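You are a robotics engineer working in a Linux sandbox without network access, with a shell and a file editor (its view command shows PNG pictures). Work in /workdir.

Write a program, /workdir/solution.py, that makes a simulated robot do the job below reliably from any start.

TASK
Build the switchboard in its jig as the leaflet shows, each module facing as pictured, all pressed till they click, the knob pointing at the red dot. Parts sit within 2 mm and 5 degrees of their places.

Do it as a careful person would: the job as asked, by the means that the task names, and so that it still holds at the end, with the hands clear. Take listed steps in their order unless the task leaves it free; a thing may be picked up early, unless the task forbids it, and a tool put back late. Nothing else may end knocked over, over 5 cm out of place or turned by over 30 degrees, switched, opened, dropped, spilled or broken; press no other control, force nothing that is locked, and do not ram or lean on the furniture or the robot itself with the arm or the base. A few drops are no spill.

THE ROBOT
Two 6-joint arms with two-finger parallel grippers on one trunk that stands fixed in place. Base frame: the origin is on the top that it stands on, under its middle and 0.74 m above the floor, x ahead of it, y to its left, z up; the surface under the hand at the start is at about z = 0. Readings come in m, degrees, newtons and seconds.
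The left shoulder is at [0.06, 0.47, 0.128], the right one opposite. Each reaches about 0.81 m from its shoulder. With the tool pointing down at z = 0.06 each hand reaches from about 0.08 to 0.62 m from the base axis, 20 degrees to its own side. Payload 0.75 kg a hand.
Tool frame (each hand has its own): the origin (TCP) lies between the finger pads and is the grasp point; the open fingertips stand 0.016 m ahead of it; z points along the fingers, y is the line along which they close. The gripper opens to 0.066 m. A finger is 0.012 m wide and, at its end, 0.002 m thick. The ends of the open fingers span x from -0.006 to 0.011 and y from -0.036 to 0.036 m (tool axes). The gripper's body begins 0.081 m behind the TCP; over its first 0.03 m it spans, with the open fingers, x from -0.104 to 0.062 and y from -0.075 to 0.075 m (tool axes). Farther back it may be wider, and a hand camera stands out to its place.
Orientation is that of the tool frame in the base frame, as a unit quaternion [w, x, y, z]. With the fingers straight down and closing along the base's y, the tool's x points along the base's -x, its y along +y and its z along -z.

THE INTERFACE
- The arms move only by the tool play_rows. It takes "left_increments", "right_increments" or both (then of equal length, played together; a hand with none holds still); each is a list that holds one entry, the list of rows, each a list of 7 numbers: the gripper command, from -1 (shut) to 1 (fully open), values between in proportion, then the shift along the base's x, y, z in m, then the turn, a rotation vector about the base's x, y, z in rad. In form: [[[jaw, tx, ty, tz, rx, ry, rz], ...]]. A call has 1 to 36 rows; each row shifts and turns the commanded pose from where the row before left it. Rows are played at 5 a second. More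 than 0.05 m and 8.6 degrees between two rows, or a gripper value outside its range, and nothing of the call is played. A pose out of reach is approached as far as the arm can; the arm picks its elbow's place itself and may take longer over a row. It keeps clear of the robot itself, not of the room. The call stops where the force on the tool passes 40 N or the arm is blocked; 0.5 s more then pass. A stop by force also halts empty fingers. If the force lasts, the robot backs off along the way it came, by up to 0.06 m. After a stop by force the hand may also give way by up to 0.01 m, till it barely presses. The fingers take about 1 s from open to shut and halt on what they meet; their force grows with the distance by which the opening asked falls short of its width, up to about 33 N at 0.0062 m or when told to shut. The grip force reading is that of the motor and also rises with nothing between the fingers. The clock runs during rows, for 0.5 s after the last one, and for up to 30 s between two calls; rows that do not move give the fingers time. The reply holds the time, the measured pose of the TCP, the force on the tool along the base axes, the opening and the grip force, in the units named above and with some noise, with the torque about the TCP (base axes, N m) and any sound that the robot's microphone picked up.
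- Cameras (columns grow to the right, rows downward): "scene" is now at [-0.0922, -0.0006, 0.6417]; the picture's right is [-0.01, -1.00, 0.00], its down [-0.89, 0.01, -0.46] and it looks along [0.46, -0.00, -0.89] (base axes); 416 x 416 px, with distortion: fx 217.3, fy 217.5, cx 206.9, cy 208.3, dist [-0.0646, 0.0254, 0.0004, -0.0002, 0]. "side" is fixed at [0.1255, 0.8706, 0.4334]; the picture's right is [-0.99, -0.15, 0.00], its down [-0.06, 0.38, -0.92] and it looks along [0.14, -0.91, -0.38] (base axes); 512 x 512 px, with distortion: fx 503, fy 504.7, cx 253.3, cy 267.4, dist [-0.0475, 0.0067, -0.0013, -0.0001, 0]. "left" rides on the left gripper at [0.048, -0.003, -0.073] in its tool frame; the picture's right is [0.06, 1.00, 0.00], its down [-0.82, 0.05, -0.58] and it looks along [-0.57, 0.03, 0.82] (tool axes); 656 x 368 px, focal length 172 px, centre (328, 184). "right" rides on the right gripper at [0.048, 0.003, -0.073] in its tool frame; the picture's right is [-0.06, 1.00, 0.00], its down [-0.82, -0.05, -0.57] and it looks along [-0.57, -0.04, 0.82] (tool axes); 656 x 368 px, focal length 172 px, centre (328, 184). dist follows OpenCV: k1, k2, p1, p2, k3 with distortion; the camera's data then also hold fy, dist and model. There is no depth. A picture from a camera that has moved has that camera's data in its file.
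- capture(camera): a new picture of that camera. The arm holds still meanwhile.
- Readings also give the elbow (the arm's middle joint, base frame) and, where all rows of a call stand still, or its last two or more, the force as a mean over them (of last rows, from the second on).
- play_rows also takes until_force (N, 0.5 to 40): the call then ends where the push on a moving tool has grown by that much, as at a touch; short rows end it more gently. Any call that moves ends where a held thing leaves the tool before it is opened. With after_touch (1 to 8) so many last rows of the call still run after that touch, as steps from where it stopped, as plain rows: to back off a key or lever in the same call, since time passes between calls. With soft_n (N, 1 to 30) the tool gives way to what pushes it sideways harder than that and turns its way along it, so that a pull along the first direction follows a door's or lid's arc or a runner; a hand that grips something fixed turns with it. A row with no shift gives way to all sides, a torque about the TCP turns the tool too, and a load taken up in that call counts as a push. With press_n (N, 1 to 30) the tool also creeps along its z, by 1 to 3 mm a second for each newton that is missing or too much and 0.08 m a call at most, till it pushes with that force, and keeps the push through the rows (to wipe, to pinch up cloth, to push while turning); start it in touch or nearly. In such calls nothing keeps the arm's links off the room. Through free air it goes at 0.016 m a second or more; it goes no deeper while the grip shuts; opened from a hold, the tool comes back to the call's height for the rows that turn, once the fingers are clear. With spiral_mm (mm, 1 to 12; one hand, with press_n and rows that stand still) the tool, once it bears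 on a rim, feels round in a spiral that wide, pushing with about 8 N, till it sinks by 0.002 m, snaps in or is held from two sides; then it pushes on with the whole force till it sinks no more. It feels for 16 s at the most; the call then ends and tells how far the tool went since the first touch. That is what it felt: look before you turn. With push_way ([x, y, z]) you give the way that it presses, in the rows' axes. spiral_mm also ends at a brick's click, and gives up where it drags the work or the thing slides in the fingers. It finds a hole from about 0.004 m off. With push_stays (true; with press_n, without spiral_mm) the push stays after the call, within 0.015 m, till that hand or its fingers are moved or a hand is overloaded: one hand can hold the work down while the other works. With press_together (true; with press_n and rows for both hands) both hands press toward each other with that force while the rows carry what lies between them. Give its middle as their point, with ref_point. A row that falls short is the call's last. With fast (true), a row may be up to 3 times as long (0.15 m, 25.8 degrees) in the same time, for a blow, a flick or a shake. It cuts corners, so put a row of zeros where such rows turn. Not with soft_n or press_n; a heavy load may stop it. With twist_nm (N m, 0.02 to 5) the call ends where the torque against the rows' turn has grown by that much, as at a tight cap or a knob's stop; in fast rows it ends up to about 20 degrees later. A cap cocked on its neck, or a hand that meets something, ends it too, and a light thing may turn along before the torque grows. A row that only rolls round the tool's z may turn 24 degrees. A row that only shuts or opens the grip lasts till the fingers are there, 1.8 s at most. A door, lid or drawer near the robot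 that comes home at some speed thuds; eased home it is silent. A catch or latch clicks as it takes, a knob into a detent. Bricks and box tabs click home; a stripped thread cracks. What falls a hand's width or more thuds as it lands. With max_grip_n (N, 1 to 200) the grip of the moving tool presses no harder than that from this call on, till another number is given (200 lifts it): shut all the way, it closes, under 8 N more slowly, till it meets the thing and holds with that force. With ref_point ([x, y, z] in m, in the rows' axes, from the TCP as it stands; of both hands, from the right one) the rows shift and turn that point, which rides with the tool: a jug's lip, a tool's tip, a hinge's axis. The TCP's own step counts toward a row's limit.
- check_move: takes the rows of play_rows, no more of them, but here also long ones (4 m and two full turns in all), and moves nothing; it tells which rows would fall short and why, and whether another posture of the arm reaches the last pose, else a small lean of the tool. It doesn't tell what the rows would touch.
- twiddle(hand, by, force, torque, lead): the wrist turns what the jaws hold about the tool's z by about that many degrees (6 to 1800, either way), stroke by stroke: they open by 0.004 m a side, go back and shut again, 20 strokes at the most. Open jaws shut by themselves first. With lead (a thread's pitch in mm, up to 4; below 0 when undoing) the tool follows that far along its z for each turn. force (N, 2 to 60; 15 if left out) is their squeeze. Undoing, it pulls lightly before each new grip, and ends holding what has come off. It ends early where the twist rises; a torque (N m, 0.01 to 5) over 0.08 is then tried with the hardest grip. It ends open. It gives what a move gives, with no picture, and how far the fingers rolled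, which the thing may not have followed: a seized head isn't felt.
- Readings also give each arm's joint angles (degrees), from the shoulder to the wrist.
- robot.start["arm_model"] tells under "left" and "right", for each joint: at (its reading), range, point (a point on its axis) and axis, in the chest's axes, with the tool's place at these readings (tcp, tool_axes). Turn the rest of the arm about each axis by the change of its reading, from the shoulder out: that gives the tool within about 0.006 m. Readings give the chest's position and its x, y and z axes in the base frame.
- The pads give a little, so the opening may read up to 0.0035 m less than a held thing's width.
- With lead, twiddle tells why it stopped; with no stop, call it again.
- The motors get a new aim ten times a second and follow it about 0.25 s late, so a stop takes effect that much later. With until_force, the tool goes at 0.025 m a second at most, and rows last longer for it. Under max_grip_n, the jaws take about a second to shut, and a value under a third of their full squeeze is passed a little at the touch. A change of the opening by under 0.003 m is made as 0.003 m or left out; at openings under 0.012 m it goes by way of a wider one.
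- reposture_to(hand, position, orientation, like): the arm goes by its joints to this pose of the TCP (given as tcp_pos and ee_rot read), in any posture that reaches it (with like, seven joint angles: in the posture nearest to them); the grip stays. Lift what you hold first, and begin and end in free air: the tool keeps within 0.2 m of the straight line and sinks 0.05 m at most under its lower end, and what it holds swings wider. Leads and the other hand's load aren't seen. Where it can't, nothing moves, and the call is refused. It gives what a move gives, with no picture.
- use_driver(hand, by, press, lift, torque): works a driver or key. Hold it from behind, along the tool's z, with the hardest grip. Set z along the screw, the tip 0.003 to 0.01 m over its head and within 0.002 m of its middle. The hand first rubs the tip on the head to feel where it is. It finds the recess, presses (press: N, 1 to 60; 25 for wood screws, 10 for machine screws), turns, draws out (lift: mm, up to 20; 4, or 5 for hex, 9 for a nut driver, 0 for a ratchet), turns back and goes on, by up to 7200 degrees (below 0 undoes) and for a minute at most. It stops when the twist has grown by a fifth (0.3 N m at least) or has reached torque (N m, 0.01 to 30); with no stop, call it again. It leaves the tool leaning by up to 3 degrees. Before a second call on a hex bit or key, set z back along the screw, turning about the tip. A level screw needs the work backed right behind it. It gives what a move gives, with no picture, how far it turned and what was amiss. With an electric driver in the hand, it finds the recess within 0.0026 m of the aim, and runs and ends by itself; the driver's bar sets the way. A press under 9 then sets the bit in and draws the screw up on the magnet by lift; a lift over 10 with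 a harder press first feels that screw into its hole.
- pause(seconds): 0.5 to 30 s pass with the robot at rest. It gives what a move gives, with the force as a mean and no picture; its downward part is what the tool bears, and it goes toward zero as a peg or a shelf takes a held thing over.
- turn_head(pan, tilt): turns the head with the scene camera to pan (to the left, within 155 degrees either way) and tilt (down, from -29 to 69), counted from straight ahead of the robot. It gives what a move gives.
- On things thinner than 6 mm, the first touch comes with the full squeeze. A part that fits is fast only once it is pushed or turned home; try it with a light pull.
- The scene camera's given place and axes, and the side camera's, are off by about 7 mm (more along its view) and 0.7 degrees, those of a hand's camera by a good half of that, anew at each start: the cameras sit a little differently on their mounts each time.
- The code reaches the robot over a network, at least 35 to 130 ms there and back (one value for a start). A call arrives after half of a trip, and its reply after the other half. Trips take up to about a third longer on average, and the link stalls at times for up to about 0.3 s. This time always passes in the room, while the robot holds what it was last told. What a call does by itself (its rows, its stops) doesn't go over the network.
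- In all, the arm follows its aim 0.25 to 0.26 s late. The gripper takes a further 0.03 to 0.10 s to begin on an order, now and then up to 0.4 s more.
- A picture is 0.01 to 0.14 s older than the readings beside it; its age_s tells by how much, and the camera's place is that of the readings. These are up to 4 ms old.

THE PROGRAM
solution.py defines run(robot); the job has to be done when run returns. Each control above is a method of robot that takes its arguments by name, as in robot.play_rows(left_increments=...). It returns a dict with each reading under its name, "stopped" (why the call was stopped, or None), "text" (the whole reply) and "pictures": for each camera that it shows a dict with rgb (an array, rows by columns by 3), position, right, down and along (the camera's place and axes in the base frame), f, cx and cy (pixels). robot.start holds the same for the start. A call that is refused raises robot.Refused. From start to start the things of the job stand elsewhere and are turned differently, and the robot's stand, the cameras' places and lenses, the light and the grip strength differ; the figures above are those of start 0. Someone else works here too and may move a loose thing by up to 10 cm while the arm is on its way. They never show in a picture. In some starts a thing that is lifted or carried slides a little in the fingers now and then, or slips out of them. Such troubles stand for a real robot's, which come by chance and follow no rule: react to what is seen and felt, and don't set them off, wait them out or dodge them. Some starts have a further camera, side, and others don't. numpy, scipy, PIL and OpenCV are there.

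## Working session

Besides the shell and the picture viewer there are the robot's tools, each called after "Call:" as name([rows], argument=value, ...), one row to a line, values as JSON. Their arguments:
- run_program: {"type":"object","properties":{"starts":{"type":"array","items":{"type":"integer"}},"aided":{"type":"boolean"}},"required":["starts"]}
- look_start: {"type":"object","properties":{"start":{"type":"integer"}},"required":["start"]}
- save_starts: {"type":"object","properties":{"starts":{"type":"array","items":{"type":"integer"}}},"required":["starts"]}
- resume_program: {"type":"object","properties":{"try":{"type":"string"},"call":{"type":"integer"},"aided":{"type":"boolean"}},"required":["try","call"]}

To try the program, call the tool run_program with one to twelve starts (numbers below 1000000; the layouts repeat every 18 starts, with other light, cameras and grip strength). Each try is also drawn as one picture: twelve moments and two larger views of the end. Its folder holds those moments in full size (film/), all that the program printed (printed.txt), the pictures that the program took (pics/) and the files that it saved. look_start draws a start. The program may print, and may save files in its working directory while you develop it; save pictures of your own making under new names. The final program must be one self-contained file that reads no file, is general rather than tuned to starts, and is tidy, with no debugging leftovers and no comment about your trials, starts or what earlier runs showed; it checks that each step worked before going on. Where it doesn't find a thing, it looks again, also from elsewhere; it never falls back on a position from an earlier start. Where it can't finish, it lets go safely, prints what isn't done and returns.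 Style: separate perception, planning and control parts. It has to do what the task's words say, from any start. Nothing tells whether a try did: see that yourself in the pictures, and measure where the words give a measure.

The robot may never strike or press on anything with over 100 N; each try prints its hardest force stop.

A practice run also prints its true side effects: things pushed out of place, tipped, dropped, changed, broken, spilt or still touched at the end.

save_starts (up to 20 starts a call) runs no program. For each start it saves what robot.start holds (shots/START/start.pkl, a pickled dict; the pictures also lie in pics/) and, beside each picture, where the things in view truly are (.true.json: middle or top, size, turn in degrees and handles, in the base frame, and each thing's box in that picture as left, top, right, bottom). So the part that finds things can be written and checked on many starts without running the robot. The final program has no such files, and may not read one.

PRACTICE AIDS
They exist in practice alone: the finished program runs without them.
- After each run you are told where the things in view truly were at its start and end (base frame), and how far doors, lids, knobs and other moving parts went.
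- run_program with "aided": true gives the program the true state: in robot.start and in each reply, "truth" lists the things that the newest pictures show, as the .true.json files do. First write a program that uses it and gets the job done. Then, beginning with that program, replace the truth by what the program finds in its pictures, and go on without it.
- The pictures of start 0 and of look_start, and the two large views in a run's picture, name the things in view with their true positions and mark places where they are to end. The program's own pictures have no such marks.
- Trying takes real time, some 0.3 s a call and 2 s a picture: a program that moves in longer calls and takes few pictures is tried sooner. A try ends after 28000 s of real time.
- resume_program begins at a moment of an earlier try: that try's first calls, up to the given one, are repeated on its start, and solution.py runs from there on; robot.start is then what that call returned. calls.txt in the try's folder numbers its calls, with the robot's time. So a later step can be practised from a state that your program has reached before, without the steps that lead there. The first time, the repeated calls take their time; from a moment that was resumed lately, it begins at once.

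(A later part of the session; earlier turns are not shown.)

```bash
cd /workdir && cat src/d_vision.py src/e_track.py
```

```text
# ======================================================================================
# Perception: cameras and the fitting of shapes to the edges in a picture
# ======================================================================================

class View:
    """A picture with the pose (x right, y down, z along) and the lens of its camera."""

    def __init__(self, picture, frame=None):
        self.rgb = np.asarray(picture["rgb"], np.float32)
        axes = np.array([picture["right"], picture["down"], picture["along"]], float).T
        stated = pose(picture["position"], Rotation.from_matrix(axes).as_matrix())
        self.frame = stated if frame is None else frame
        self.focal = np.array([picture["f"], picture.get("fy", picture["f"])], float)
        self.middle = np.array([picture["cx"], picture["cy"]], float) - 0.5
        self.distortion = np.array(picture.get("dist", np.zeros(5)), float)
        self.hidden = np.zeros(self.rgb.shape[:2], np.uint8)
        self.eye = self.frame[:3, 3]

    @cached_property
    def tints(self):
        """Red and blue against green, and brightness, as logarithms relative to the green table."""
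        image = np.log(cv2.GaussianBlur(self.rgb, (0, 0), 0.6) + 8)
        hue, brightness = image[..., [0, 2]] - image[..., [1]], image.mean(axis=2)
        table_hue = TABLE_HUE
        for tolerance in (0.22, 0.15):
            table = (np.linalg.norm(hue - table_hue, axis=2) < tolerance) & (self.hidden == 0) & (brightness > 3.3)
            table_hue = np.median(hue[table], axis=0) if table.any() else table_hue
        usual = np.median(brightness[table] if table.any() else brightness)
        total, weight = (cv2.GaussianBlur(np.float32(table * layer), (0, 0), 15) for layer in (brightness, 1))
        return np.float32(np.dstack([hue - table_hue, brightness - (total + 0.02 * usual) / (weight + 0.02)]))

    def project(self, points):
        local = (np.asarray(points) - self.eye) @ self.frame[:3, :3]
        flat = local[..., :2] / np.maximum(local[..., 2:], 1e-4)
        if self.distortion.any():
            k1, k2, p1, p2, k3 = self.distortion
            x, y = flat[..., 0], flat[..., 1]
            r2 = np.minimum(x * x + y * y, 4.0)
            gain = 1 + r2 * (k1 + r2 * (k2 + r2 * k3))
            flat = np.stack([x * gain + 2 * p1 * x * y + p2 * (r2 + 2 * x * x),
                             y * gain + 2 * p2 * x * y + p1 * (r2 + 2 * y * y)], axis=-1)
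        return flat * self.focal + self.middle

    def rays(self, pixels):
        flat = (np.asarray(pixels, float).reshape(-1, 2) - self.middle) / self.focal
        if self.distortion.any():
            flat = cv2.undistortPoints(flat[:, None], np.eye(3), self.distortion)[:, 0]
        return unit(np.c_[flat, np.ones(len(flat))]) @ self.frame[:3, :3].T

    def sample(self, pixels, image=None):
        """Colours at an array of pixel positions whose last axis is (column, row)."""
        image = self.rgb if image is None else image
        where = pixels.reshape(len(pixels), -1, 2).astype(np.float32)
        values = cv2.remap(image, where, None, cv2.INTER_LINEAR, borderMode=cv2.BORDER_REPLICATE)
        return values.reshape(pixels.shape[:-1] + image.shape[2:])

    def tints_at(self, points):
        """The tints seen at an array of points, and which of the points are in sight."""
        pixels = self.project(points)
        return self.sample(pixels, self.tints), self.shows(pixels)

    def shows(self, pixels, margin=2):
        """Which pixel positions lie in the picture and are not hidden by the fingers."""
        rows, columns = self.hidden.shape
        u, v = np.round(pixels[..., 0]), np.round(pixels[..., 1])
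        inside = (u >= margin) & (u < columns - margin) & (v >= margin) & (v < rows - margin)
        u, v = np.clip(u, 0, columns - 1).astype(int), np.clip(v, 0, rows - 1).astype(int)
        return inside & (self.hidden[v, u] == 0)


def shade(normal_z):
    """How bright a face looks under light from above, by the upward part of its normal."""
    return 0.58 + 0.42 * np.clip(normal_z, -0.3, 1)


def trace(eye, rays, things):
    """Distance, paint and upward part of the normal of what the rays meet; a miss is the table."""
    distance = np.full(len(rays), np.inf)
    paint, upward = np.full(len(rays), TABLE), np.ones(len(rays))
    for shape, frame in things:
        reach, face = shape.cast(carry(inverse(frame), eye), rays @ frame[:3, :3])
        nearer = reach < distance
        distance[nearer] = reach[nearer]
        paint[nearer] = shape.face_paint[face[nearer]]
        upward[nearer] = shape.normals[face[nearer]] @ frame[2, :3]
    return distance, paint, upward


class Outline:
    """The edge samples of a shape that a view should show as clean steps in colour."""

    def __init__(self, view, shape, frame, others=(), least_contrast=20.0):
        points, facing = shape.edge_points(carry(inverse(frame), view.eye))
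        pixels = view.project(carry(frame, points))
        index = np.flatnonzero(facing & view.shows(pixels))
        self.index, self.points, self.tangents = index, points[index], shape.tangents[index]
        self.contrast, self.certainty = np.zeros((len(index), 3)), np.zeros(len(index))
        if len(index) == 0:
            return
        pixels, across = self.in_picture(view, frame)
        offsets = np.array([-1.8, -0.7, 0.0, 0.7, 1.8])
        probes = pixels[:, None] + offsets[:, None] * across[:, None]
        distance, paint, upward = trace(view.eye, view.rays(probes), [(shape, frame), *others])
        colour = (PAINT_COLOURS[paint] * shade(upward)[:, None]).reshape(len(index), len(offsets), 3)
        own = np.linalg.norm(carry(frame, self.points) - view.eye, axis=1)
        in_sight = distance.reshape(len(index), -1)[:, 2] > own - 1.0 * MM - 2 * shape.fillets[index, 0]
        self.contrast = colour[:, -1] - colour[:, 0]
        step = np.linalg.norm(self.contrast, axis=1)
        mixed = (np.linalg.norm(colour[:, 0] - colour[:, 1], axis=1)
                 + np.linalg.norm(colour[:, 3] - colour[:, 4], axis=1))
        keep = in_sight & (step > least_contrast) & (mixed < 0.6 * step)
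        keep &= view.shows(probes).all(axis=1)
        paint = paint.reshape(len(index), -1)
        self.certainty = (np.minimum(step / 80, 1) * np.where(paint[:, 0] == paint[:, -1], 0.3, 1))[keep]
        self.index, self.points = self.index[keep], self.points[keep]
        self.tangents, self.contrast = self.tangents[keep], self.contrast[keep]

    def __len__(self):
        return len(self.points)

    def in_picture(self, view, frame):
        """The samples' pixel positions and the directions across their edges."""
        pixels = view.project(carry(frame, self.points))
        along = unit(view.project(carry(frame, self.points + 0.2 * MM * self.tangents)) - pixels)
        return pixels, np.c_[-along[:, 1], along[:, 0]]

    def search(self, view, frame, reach):
        """How far across each sample the picture's matching edge lies, and how clear it is."""
        pixels, across = self.in_picture(view, frame)
        steps = np.arange(-reach - 1.5, reach + 1.51, 0.5)
        along = np.c_[across[:, 1], -across[:, 0]]
        line = pixels[:, None] + steps[:, None] * across[:, None]
        colours = sum(view.sample(line + side * along[:, None]) for side in (-1, 0, 1)) / 3
        change = colours[:, 4:] + colours[:, 3:-1] - colours[:, 1:-3] - colours[:, :-4]
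        steps = steps[2:-2]
        matching = np.sum(change * unit(self.contrast)[:, None], axis=2)
        response = np.maximum(matching, 0) ** 2 / (np.linalg.norm(change, axis=2) + 1e-6)
        response *= view.shows(line[:, 2:-2], margin=0)
        is_peak = (response[:, 1:-1] >= response[:, :-2]) & (response[:, 1:-1] > response[:, 2:])
        expected = np.linalg.norm(self.contrast, axis=1)
        clarity = response[:, 1:-1] / (response[:, 1:-1] + 0.3 * expected[:, None] + 4)
        merit = is_peak * clarity * np.exp(-0.5 * (steps[1:-1] / reach) ** 2)
        best, rows = merit.argmax(axis=1), np.arange(len(pixels))
        before, at, after = (response[rows, best + k] for k in range(3))
        fraction = 0.5 * (before - after) / np.minimum(before - 2 * at + after, -1e-6)
        offset = steps[best + 1] + 0.5 * np.clip(fraction, -0.5, 0.5)
        return offset, np.where(merit[rows, best] > 0, clarity[rows, best], 0.0)

    def slopes(self, view, frame):
        """How each sample moves across its edge, in pixels, with a shift and turn of the shape."""
        pixels, across = self.in_picture(view, frame)
        world = carry(frame, self.points)
        by_shift = np.stack([np.sum((view.project(world + 1e-5 * axis) - pixels) * across, axis=1)
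                             for axis in np.eye(3)], axis=1) / 1e-5
        return np.c_[by_shift, np.cross(world - frame[:3, 3], by_shift)]


class Fit:
    """A fitted pose, its information matrix and the share of the outline that agrees with it."""

    def __init__(self, frame, information=np.zeros((6, 6)), agreement=0.0, count=0):
        self.frame, self.information, self.agreement, self.count = frame, information, agreement, count


def fit_edges(view, shape, guess, doubt, others=(), reaches=(8, 5, 3, 2)):
    """Moves the shape from the guess, within its doubt (a covariance), onto the picture's edges."""
    frame, prior = guess, np.linalg.inv(doubt)
    fit = Fit(guess)
    for reach in reaches:
        outline = Outline(view, shape, frame, others)
        if len(outline) < 8:
            return Fit(guess)
        for _ in range(2):
            offset, clarity = outline.search(view, frame, reach)
            slopes = outline.slopes(view, frame)
            back, step = difference(guess, frame), np.zeros(6)
            worth = clarity ** 2 / 0.4 ** 2 * min(1.0, 60 / len(outline))
            for scale in np.geomspace(reach, max(0.5, reach / 4), 5):
                weight = worth / (1 + ((offset - slopes @ step) / scale) ** 2) ** 2
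                information = slopes.T @ (weight[:, None] * slopes)
                step = np.linalg.solve(information + prior, slopes.T @ (weight * offset) + prior @ back)
            frame = moved(frame, step)
        agrees = (np.abs(offset - slopes @ step) < 0.9) & (clarity > 0.35)
        fit = Fit(frame, information, float(np.average(agrees, weights=outline.certainty)), len(outline))
    return fit


def spread(shift, tilt, yaw=None, height=None):
    """The covariance of a pose from its standard deviations."""
    yaw, height = tilt if yaw is None else yaw, shift if height is None else height
    return np.diag(np.square([shift, shift, height, tilt, tilt, yaw]))


def hide_fingers(view, tool, opening):
    """Marks the pixels behind the fingers of the hand that carries the camera."""
    for prism in finger_prisms(opening) + knuckle_prisms(opening):
        corners = np.clip(view.project(carry(tool, prism.corners)), -5000, 5000)
        cv2.fillConvexPoly(view.hidden, cv2.convexHull(np.round(corners).astype(np.int32)), 1)
    view.hidden = cv2.dilate(view.hidden, np.ones((5, 5), np.uint8))


def find_mount(picture, stated_mount, opening):
    """Where a hand camera truly sits in its tool frame, judged by the outline of the fingers."""
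    view = View(picture, stated_mount)
    fingers = Shape(finger_prisms(opening), 1.5)
    fingers.keep_edges(fingers.points[:, 2] > np.where(fingers.points[:, 0] < 0, -22, -12) * MM)
    fits = [fit_edges(view, fingers, pose((x * MM, y * MM, 0)), spread(6 * MM, 0.15 * DEG), reaches=(10, 7, 4, 2))
            for x in (0, -4, 4) for y in (0, -4, 4)]
    best = max(fits, key=lambda fit: fit.agreement)
    return inverse(best.frame) @ stated_mount, best.agreement
def settled(frame):
    """The pose with its tilt taken out, if it is close to a resting pose."""
    up = frame[:3, :3] @ RESTS[rest_of(frame)][2]
    return pose(frame[:3, 3], turn(np.cross(up, Z)) @ frame[:3, :3]) if up[2] > np.cos(8 * DEG) else frame


def refit(view, part, doubt, reach, others=()):
    """The part as a view shows it within reach of where it was, its marks read anew; or None."""
    sight = unit(part.middle - view.eye)
    across = unit(np.cross(sight, view.frame[:3, 0]))
    best = Part(part.kind, part.frame, 0.6)
    for radius in np.arange(0, reach + 1e-6, 7 * MM):
        for angle in np.linspace(0, 2 * np.pi, 1 + int(radius / (1.2 * MM)), endpoint=False):
            guess = shifted(part.frame, radius * turn(sight * angle) @ across)
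            for reaches in [(10, 7, 4, 3, 2)] if radius else [(4, 3, 2), (10, 7, 4, 3, 2)]:
                fit = fit_edges(view, part.shape, guess, doubt, others, reaches)
                if fit.agreement > 0.45:
                    votes, area = paint_score(view, Part(part.kind, fit.frame), others)
                    found = Part(part.kind, fit.frame, fit.agreement + 0.4 * votes / max(area, 1))
                    best = max(best, found, key=lambda each: each.score)
        if best.score > 0.95:
            break
    if best.frame is part.frame:
        return None
    best = read_marks(view, best, others, loyalty=12)[0]
    fit = fit_edges(view, best.shape, best.frame, doubt, others, (3, 2))
    return Part(best.kind, fit.frame, fit.agreement) if fit.agreement > 0.6 else None


def refit_held(view, part, tool, looseness, others=()):
    """The part as a view shows it in the fingers, between which it can only slide and swing; or None."""
    pinch = tool @ PINCH
    rotation, lever = pinch[:3, :3], np.cross(part.frame[:3, 3] - pinch[:3, 3], np.eye(3))
    effect = np.block([[rotation, lever @ rotation], [np.zeros((3, 3)), rotation]])
    doubt = effect @ np.diag(np.square(looseness * np.array([MM, 0.5 * MM, MM, 0.7 * DEG, 1.5 * DEG, 0.7 * DEG]))) @ effect.T
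    best = fit_edges(view, part.shape, part.frame, doubt, others, (5, 3, 2))
    in_pinch, handicap = inverse(pinch) @ part.frame, 0.08
    slides = sorted(product((0, -4, 4, -8, 8), (0, -4, 4, 8, 12), (0, -10, 10, -20, 20)), key=length)
    for x, z, swing in slides:
        if best.agreement > 0.8:
            break
        guess = pinch @ pose((x * MM, 0, z * MM), turn(Y * swing * DEG)) @ in_pinch
        fit = fit_edges(view, part.shape, guess, 9 * doubt, others, (7, 4, 2))
        if fit.agreement > best.agreement + handicap:
            best, handicap = fit, 0.0
    return Part(part.kind, best.frame, best.agreement) if best.agreement > 0.55 else None


def find_jig_closely(view, guess, rough):
    """The best fit of the jig in a hand camera's view, from guesses round a pose."""
    doubt = spread(20 * MM, 5 * DEG) if rough else spread(8 * MM, 3 * DEG)
    best = Fit(guess)
    for radius in (0, 15 * MM, 30 * MM):
        for yaw in (0, 6 * DEG, -6 * DEG):
            for angle in np.arange(0, 360, 60 if radius else 360) * DEG:
                step = np.array([radius * np.cos(angle), radius * np.sin(angle), 0, 0, 0, yaw])
                fit = fit_edges(view, SHAPES["jig"], moved(guess, step), doubt, reaches=(12, 8, 5, 3, 2))
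                best = max(best, fit, key=lambda each: each.agreement)
                if best.agreement > 0.88:
                    return best
    return best
```

```bash
cd /workdir && cat src/e_search.py src/f_chain.py
```

```text
# ======================================================================================
# Perception: searching a picture for things by their paints
# ======================================================================================

class Part:
    """A thing on the bench: its kind, its pose and how well its last picture bore them out."""

    def __init__(self, kind, frame, score=0.0):
        self.kind, self.frame, self.score = kind, frame, score

    @property
    def shape(self):
        return SHAPES[self.kind]

    @property
    def middle(self):
        return carry(self.frame, self.shape.centre)

    @property
    def solid(self):
        return self.shape, self.frame

    @property
    def hull(self):
        return self.shape.hull.placed(self.frame)


def likeness(tints, paint, lit=True):
    """From 0 to 1, how well tints suit a paint; paint and lit may be arrays like the tints."""
    expected = np.where(np.asarray(lit)[..., None], LIT_TINTS[paint], SHADED_TINTS[paint])
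    return 1 / (1 + (np.sum(((tints - expected) / TINT_SPREADS[paint]) ** 2, axis=-1) / 5) ** 2)


def greenness(tints):
    """From 0 to 1, how surely tints are those of the table, whose sheen varies."""
    return np.clip((0.24 - tints[..., 0]) / 0.1, 0, 1) * np.clip((0.25 - tints[..., 1]) / 0.1, 0, 1)


def lattice(low, high, cell, height):
    """Points on a level plane, rows along x and columns along y."""
    xs, ys = (np.arange(a, b, cell) for a, b in zip(low, high))
    return np.stack(np.broadcast_arrays(xs[:, None], ys, height), axis=-1)


def sweep(view, kind, frames, reach, cell):
    """Slides a kind from each of these poses by up to reach in x and y; the best fits come first."""
    shape = SHAPES[kind]
    corners = np.array([carry(frame, shape.corners) for frame in frames]).reshape(-1, 3)
    height = np.percentile(corners[:, 2], 70)
    cast = view.eye + (corners - view.eye) * (height - view.eye[2]) / np.minimum(corners[:, 2:] - view.eye[2], -0.02)
    steps, rim = int(reach / cell) + 1, 3
    pad = (steps + rim) * cell
    points = lattice(cast.min(0)[:2] - pad, cast.max(0)[:2] + pad, cell, height)
    tints, seen = view.tints_at(points)
    inner = points[steps:-steps, steps:-steps]
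    rays = unit(inner.reshape(-1, 3) - view.eye)
    layers, found = {}, []
    not_table = np.float32(seen * (1 - greenness(tints)))
    for frame in frames:
        _, paint, upward = (a.reshape(inner.shape[:2]) for a in trace(view.eye, rays, [(shape, frame)]))
        covered = np.uint8(paint != TABLE)
        around = cv2.dilate(covered, np.ones((2 * rim + 1,) * 2)) - cv2.dilate(covered, np.ones((3, 3)))
        score = -0.5 * cv2.matchTemplate(not_table, np.float32(around), cv2.TM_CCORR)
        code = (2 * paint + (upward > 0.6)) * covered
        for key in np.unique(code[code > 0]):
            if key not in layers:
                layers[key] = np.float32(seen * (2 * likeness(tints, key // 2, key % 2 == 1) - 0.8))
            score += cv2.matchTemplate(layers[key], np.float32(code == key), cv2.TM_CCORR)
        best = np.unravel_index(score.argmax(), score.shape)
        found.append(Part(kind, shifted(frame, np.r_[np.subtract(best, steps) * cell, 0]), score[best] * cell ** 2))
    return sorted(found, key=lambda part: -part.score)


def paint_score(view, part, others=()):
    """The pixels that bear a part out less those against it, and how many it should cover."""
    corners = view.project(carry(part.frame, part.shape.corners))
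    low, high = np.clip([corners.min(0), corners.max(0) + 1], 0, view.hidden.shape[::-1]).astype(int)
    stride = 1 + int(np.prod(high - low) > 20000)
    pixels = np.stack(np.meshgrid(*(np.arange(a, b, stride) for a, b in zip(low, high))), axis=-1).reshape(-1, 2)
    pixels = pixels[view.shows(pixels)]
    if len(pixels) == 0:
        return 0.0, 0
    rays = view.rays(pixels)
    distance, paint, upward = trace(view.eye, rays, [part.solid])
    own = distance < trace(view.eye, rays, others)[0]
    tints, paint = view.tints[pixels[own, 1], pixels[own, 0]], paint[own]
    match = np.maximum(likeness(tints, paint, upward[own] > 0.6), 0.9 * likeness(tints, paint, upward[own] <= 0.6))
    return float(np.sum(2 * match - 1)) * stride ** 2, int(own.sum()) * stride ** 2


def read_marks(view, part, others=(), loyalty=0.0):
    """Of the part's lookalikes, the one whose marks the view shows, and its lead in pixels."""
    options = [Part(kind, part.frame @ flat_pose(0, 0, 0, angle)) for kind, angle in lookalikes(part.kind)]
    for option in options:
        same = option.kind == part.kind and np.allclose(option.frame, part.frame)
        option.score = paint_score(view, option, others)[0] + loyalty * same
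    options.sort(key=lambda option: -option.score)
    return options[0], options[0].score - options[1].score if len(options) > 1 else np.inf


def recognise(view, kinds, place, reach, others=(), rests=("upright", "left side")):
    """The part of one of these kinds that is best seen within reach of a place, or None."""
    guesses = []
    for kind in kinds:
        big = SHAPES[kind].radius > 0.05
        yaws = np.arange(0, 360, 4 if big else 15) * DEG
        for rest in rests if kind in MODULE_KINDS else ["upright"]:
            alike = 4 if kind == "outlet" and rest == "upright" else 2 if rest == "upright" and kind != "knob" else 1
            frames = resting(kind, rest, place, yaws[:len(yaws) // alike + 1])
            guesses += sweep(view, kind, frames, reach, (4 if big else 2.5 if kind != "knob" else 1.2) * MM)[:2]
    best = None
    for guess in sorted(guesses, key=lambda part: -part.score)[:4]:
        doubt = spread(4 * MM, 2 * DEG, 10 * DEG, 3 * MM)
        for reaches in ((6, 4, 3), (4, 3, 2)):
            guess = read_marks(view, guess, others)[0]
            fit = fit_edges(view, guess.shape, guess.frame, doubt, others, reaches)
            guess.frame = fit.frame
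        guess.score, area = paint_score(view, guess, others)
        if fit.agreement > 0.55 and guess.score > 0.15 * area > 0 and (best is None or guess.score > best.score):
            best = guess
    return best


def find_large(view, kind, middle, reach):
    """The jig, grid or plate in a view from afar, standing on the table, or None."""
    rough = sweep(view, kind, resting(kind, "upright", middle, np.arange(0, 180, 4) * DEG), reach, 5 * MM)[0]
    yaws = yaw_of(rough.frame) + np.arange(-6, 7, 1.5) * DEG
    near = sweep(view, kind, resting(kind, "upright", rough.frame[:3, 3], yaws), 0.03, 2.5 * MM)[0]
    fit = fit_edges(view, near.shape, near.frame, spread(5 * MM, 0.3 * DEG, 3 * DEG, 0.5 * MM), reaches=(3, 2, 2))
    near.frame = flat_pose(*fit.frame[:2, 3], 0, yaw_of(fit.frame))
    return near if fit.agreement > 0.6 and near.score > 0 else None


def find_leaflet(view, jig):
    """The pose of the foot of the leaflet, y pointing away from the jig, which it faces; or None."""
    along = np.linspace(-0.2, 0.2, 15)
    sheet = np.r_[[(x, 0, 0.012) for x in along], [(x, 0, z) for x in (-0.203, 0.203) for z in (0.03, 0.06, 0.1)]]
    table = [(x, -0.012, 0) for x in along] + [(x, y, 0) for x in (-0.224, 0.224) for y in (0, 0.01, 0.02)]
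    points = np.r_[carry(LEAFLET_LEAN, sheet), table]
    shifts = lattice((-0.3, 0.08), (0.3, 0.5), 8 * MM, 0).reshape(-1, 1, 3)
    best, foot = 0.4, None
    for side in (0, np.pi):
        front = jig @ flat_pose(0, 0, 0, side)
        for yaw in np.arange(-18, 19, 3) * DEG:
            tints, seen = view.tints_at(carry(front, points @ turn(Z * yaw).T + shifts))
            green = greenness(tints)
            paper = (1 - green) * np.clip(0.6 + tints[..., 2], 0, 1)
            score = (np.mean((seen * paper)[:, :len(sheet)], axis=1) * np.mean((seen * green)[:, len(sheet):], axis=1))
            if score.max() > best:
                best, foot = score.max(), front @ flat_pose(*shifts[score.argmax(), 0], yaw)
    if foot is None:
        return None
    shape = Shape([box(span(LEAFLET_SIZE[0]), (0, 1), (0, LEAFLET_SIZE[1]), "white", frame=LEAFLET_LEAN)], 5.0)
    shape.keep_edges(shape.points[:, 2] < 0.1)
    fit = fit_edges(view, shape, foot, spread(15 * MM, 0.1 * DEG, 3 * DEG, 0.2 * MM), reaches=(6, 4, 3, 2))
    return fit.frame if fit.agreement > 0.5 else foot


class TopView:
    """A view laid out on the table, less what known prisms cover: where it is bare, what stands on it."""

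    CELL = 3 * MM

    def __init__(self, view, known, low=(-0.25, -0.75), high=(0.75, 0.75)):
        self.points = lattice(low, high, self.CELL, 0.012)
        tints, seen = view.tints_at(self.points)
        self.open = seen.copy()
        for prism in known:
            self.open[self.open] = ~prism.hides(view.eye, self.points[self.open], 6 * MM)
        self.bare = np.float32(seen * greenness(tints))
        patches = cv2.morphologyEx(np.uint8(cv2.blur(self.bare, (5, 5)) > 0.7), cv2.MORPH_OPEN, np.ones((9, 9)))
        self.table = np.zeros_like(patches)
        if patches.any():
            cv2.fillConvexPoly(self.table, cv2.convexHull(cv2.findNonZero(patches)), 1)
        ground = cv2.medianBlur(np.uint8(np.clip(128 + 100 * tints * self.open[..., None], 0, 255)), 35)
        contrast = tints - (ground - 128.0) / 100
        self.light = np.clip(contrast[..., 2] - 0.2, 0, 0.6) * (1 - self.bare) / 0.6
        self.dark = np.clip(contrast[..., 0] / 0.2, 0, 1) * np.clip(0.3 - contrast[..., 2] / 0.4, 0, 1)

    def _mean(self, layer, inner, outer):
        """The mean of a layer over the open ground in a ring round each cell."""
        count = int(outer / self.CELL)
        distance = np.hypot(*np.mgrid[-count:count + 1, -count:count + 1]) * self.CELL
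        ring = np.float32((distance >= inner) & (distance <= outer))
        total, weight = (cv2.filter2D(np.float32(self.open * values), -1, ring) for values in (layer, 1))
        return total / np.maximum(weight, (0.3 if inner else 0.7) * ring.sum())

    def _peaks(self, score, least):
        score = cv2.GaussianBlur(score * self.table, (0, 0), 1.5)
        peaks = np.argwhere((score == cv2.dilate(score, np.ones((19, 19)))) & (score > least))
        return [(float(score[i, j]), self.points[i, j] * (1, 1, 0)) for i, j in peaks]

    def table_places(self, spacing):
        """Evenly spaced places that lie well within the table."""
        inside = cv2.erode(self.table, np.ones((41, 41)), borderValue=0) > 0
        step = round(spacing / self.CELL)
        return self.points[::step, ::step][inside[::step, ::step]] * (1, 1, 0)

    def light_specks(self):
        """Scores and places of what may be modules."""
        return self._peaks(self._mean(self.light, 0, 0.018) * self._mean(self.bare, 0.04, 0.052) ** 2, 0.04)

    def dark_specks(self):
        """Scores and places of what may be the knob."""
        alone = (1 - np.minimum(8 * self._mean(self.light, 0, 0.03), 0.8)) * cv2.erode(self.table, np.ones((13, 13)))
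        return self._peaks(self._mean(self.dark, 0, 0.012) * self._mean(self.bare, 0.021, 0.03) ** 2 * alone, 0.04)
# ======================================================================================
# Kinematics: the arms as drawn, and as the hand cameras show them to be
# ======================================================================================

def spin(axis, angles):
    """Rotation matrices about the x, y or z axis (0, 1, 2) for an array of angles."""
    angles = np.asarray(angles, float)
    i, j = (axis + 1) % 3, (axis + 2) % 3
    matrices = np.zeros(angles.shape + (3, 3))
    matrices[..., axis, axis] = 1
    matrices[..., i, i] = matrices[..., j, j] = np.cos(angles)
    matrices[..., j, i], matrices[..., i, j] = np.sin(angles), -np.sin(angles)
    return matrices


class Chain:
    """One arm. Its joints: heading, shoulder, elbow, forearm roll, wrist pitch and wrist roll."""

    def __init__(self, start, side):
        model = start["arm_model"][side]
        points = np.array(model["point"] + [model["tcp"]]) + start["chest position"]
        self.shoulder = points[1]
        self.upper, self.fore, self.hand = (length(points[j] - points[i]) for i, j in ((1, 3), (3, 5), (5, 7)))
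        outward, inward = 62, 75
        self.lowest = np.array([-(inward if side == "left" else outward), -175, 23, -110, 20, -167]) * DEG
        self.highest = np.array([outward if side == "left" else inward, -13, 158, 110, 119, 167]) * DEG

    def margins(self, joints):
        """How far each joint is from the nearer end of its range; negative beyond it."""
        return np.minimum(joints - self.lowest, self.highest - joints)

    def links(self, joints):
        """The upper arm and the forearm as vectors, and the tool's rotation, for arrays of joints."""
        q = np.moveaxis(joints, -1, 0)
        upper = spin(2, q[0]) @ spin(1, q[1])
        fore = upper @ spin(1, q[2])
        tool = fore @ spin(0, q[3]) @ spin(1, q[4]) @ spin(0, q[5]) @ spin(1, np.pi / 2)
        return self.upper * upper[..., 0], self.fore * fore[..., 0], tool

    def forward(self, joints):
        upper, fore, tool = self.links(joints)
        return pose(self.shoulder + upper + fore + self.hand * tool[..., 2], tool)

    def solve(self, frames):
        """The joints for tool poses, elbow up; a pose out of reach gives a straight elbow."""
        wrist = frames[..., :3, 3] - self.hand * frames[..., :3, 2] - self.shoulder
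        heading = np.arctan2(wrist[..., 1], wrist[..., 0])
        out, up = np.hypot(wrist[..., 0], wrist[..., 1]), wrist[..., 2]
        cosine = (out ** 2 + up ** 2 - self.upper ** 2 - self.fore ** 2) / (2 * self.upper * self.fore)
        elbow = np.arccos(np.clip(cosine, -1, 1))
        shoulder = -np.arctan2(up, out) - np.arctan2(self.fore * np.sin(elbow), self.upper + self.fore * np.cos(elbow))
        rest = spin(1, -shoulder - elbow) @ spin(2, -heading) @ frames[..., :3, :3] @ spin(1, -np.pi / 2)
        return np.stack([heading, shoulder, elbow, np.arctan2(rest[..., 1, 0], -rest[..., 2, 0]),
                         np.arccos(np.clip(rest[..., 0, 0], -1, 1)),
                         np.arctan2(rest[..., 0, 1], rest[..., 0, 2])], axis=-1)

    def loads(self, joints):
        """The torque of the arm's weight about each joint, as a share of the most it can be."""
        q = np.moveaxis(joints, -1, 0)
        slope = q[1] + q[2]
        hand = np.cos(slope) * np.cos(q[4]) - np.sin(slope) * np.sin(q[4]) * np.cos(q[3])
        elbow = 0.85 * np.cos(slope) + 0.15 * hand
        pitch = np.cos(slope) * np.cos(q[4]) * np.cos(q[3]) - np.sin(slope) * np.sin(q[4])
        roll = -np.cos(slope) * np.sin(q[4]) * np.sin(q[3])
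        return np.stack([0 * slope, 0.58 * np.cos(q[1]) + 0.42 * elbow, elbow, roll, pitch, 0 * slope], axis=-1)


class ArmModel:
    """Turns an arm's readings into the true pose of its tool, learning from what its camera sees."""

    DOUBT = np.r_[np.full(6, 3 * DEG), np.full(4, 2 * DEG), np.full(6, 8 * MM), np.full(2, 0.5 * DEG)]

    def __init__(self, chain):
        self.chain = chain
        self.errors = np.zeros(len(self.DOUBT))
        self.sightings = []

    def _parts(self, errors):
        """Zero errors of the joints, their bending under load, the base's and the tool's offset."""
        return errors[:6], np.r_[0, errors[6:10], 0], errors[10:13], pose(errors[13:16], turn([*errors[16:], 0]))

    def tool(self, joints, errors=None):
        zero, bending, base, tip = self._parts(self.errors if errors is None else errors)
        return pose(base) @ self.chain.forward(joints + zero + bending * self.chain.loads(joints)) @ tip

    def joints(self, tools):
        zero, bending, base, tip = self._parts(self.errors)
        joints = self.chain.solve(pose(-base) @ tools @ inverse(tip)) - zero
        return joints - bending * self.chain.loads(joints - bending * self.chain.loads(joints))

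    def learn(self, joints, in_tool, expected, doubt):
        """Takes in that a thing seen at in_tool should stand at expected, within a covariance."""
        self.sightings.append((joints, in_tool, expected, np.linalg.inv(np.linalg.cholesky(doubt))))
        joints, in_tool, expected, whitening = (np.array(column) for column in zip(*self.sightings))

        def misfit(errors):
            return np.einsum("nij,nj->ni", whitening, difference(self.tool(joints, errors) @ in_tool, expected))

        for _ in range(3):
            now = misfit(self.errors)
            trust = np.repeat(1 / (1 + np.sum(now ** 2, axis=1) / 25), 6)
            slopes = np.array([(misfit(self.errors + 1e-3 * step) - now).ravel() / 1e-3
                               for step in np.diag(self.DOUBT)])
            pull = (slopes * trust) @ now.ravel() + self.errors / self.DOUBT
            self.errors -= self.DOUBT * np.linalg.solve((slopes * trust) @ slopes.T + np.eye(len(pull)), pull)
```

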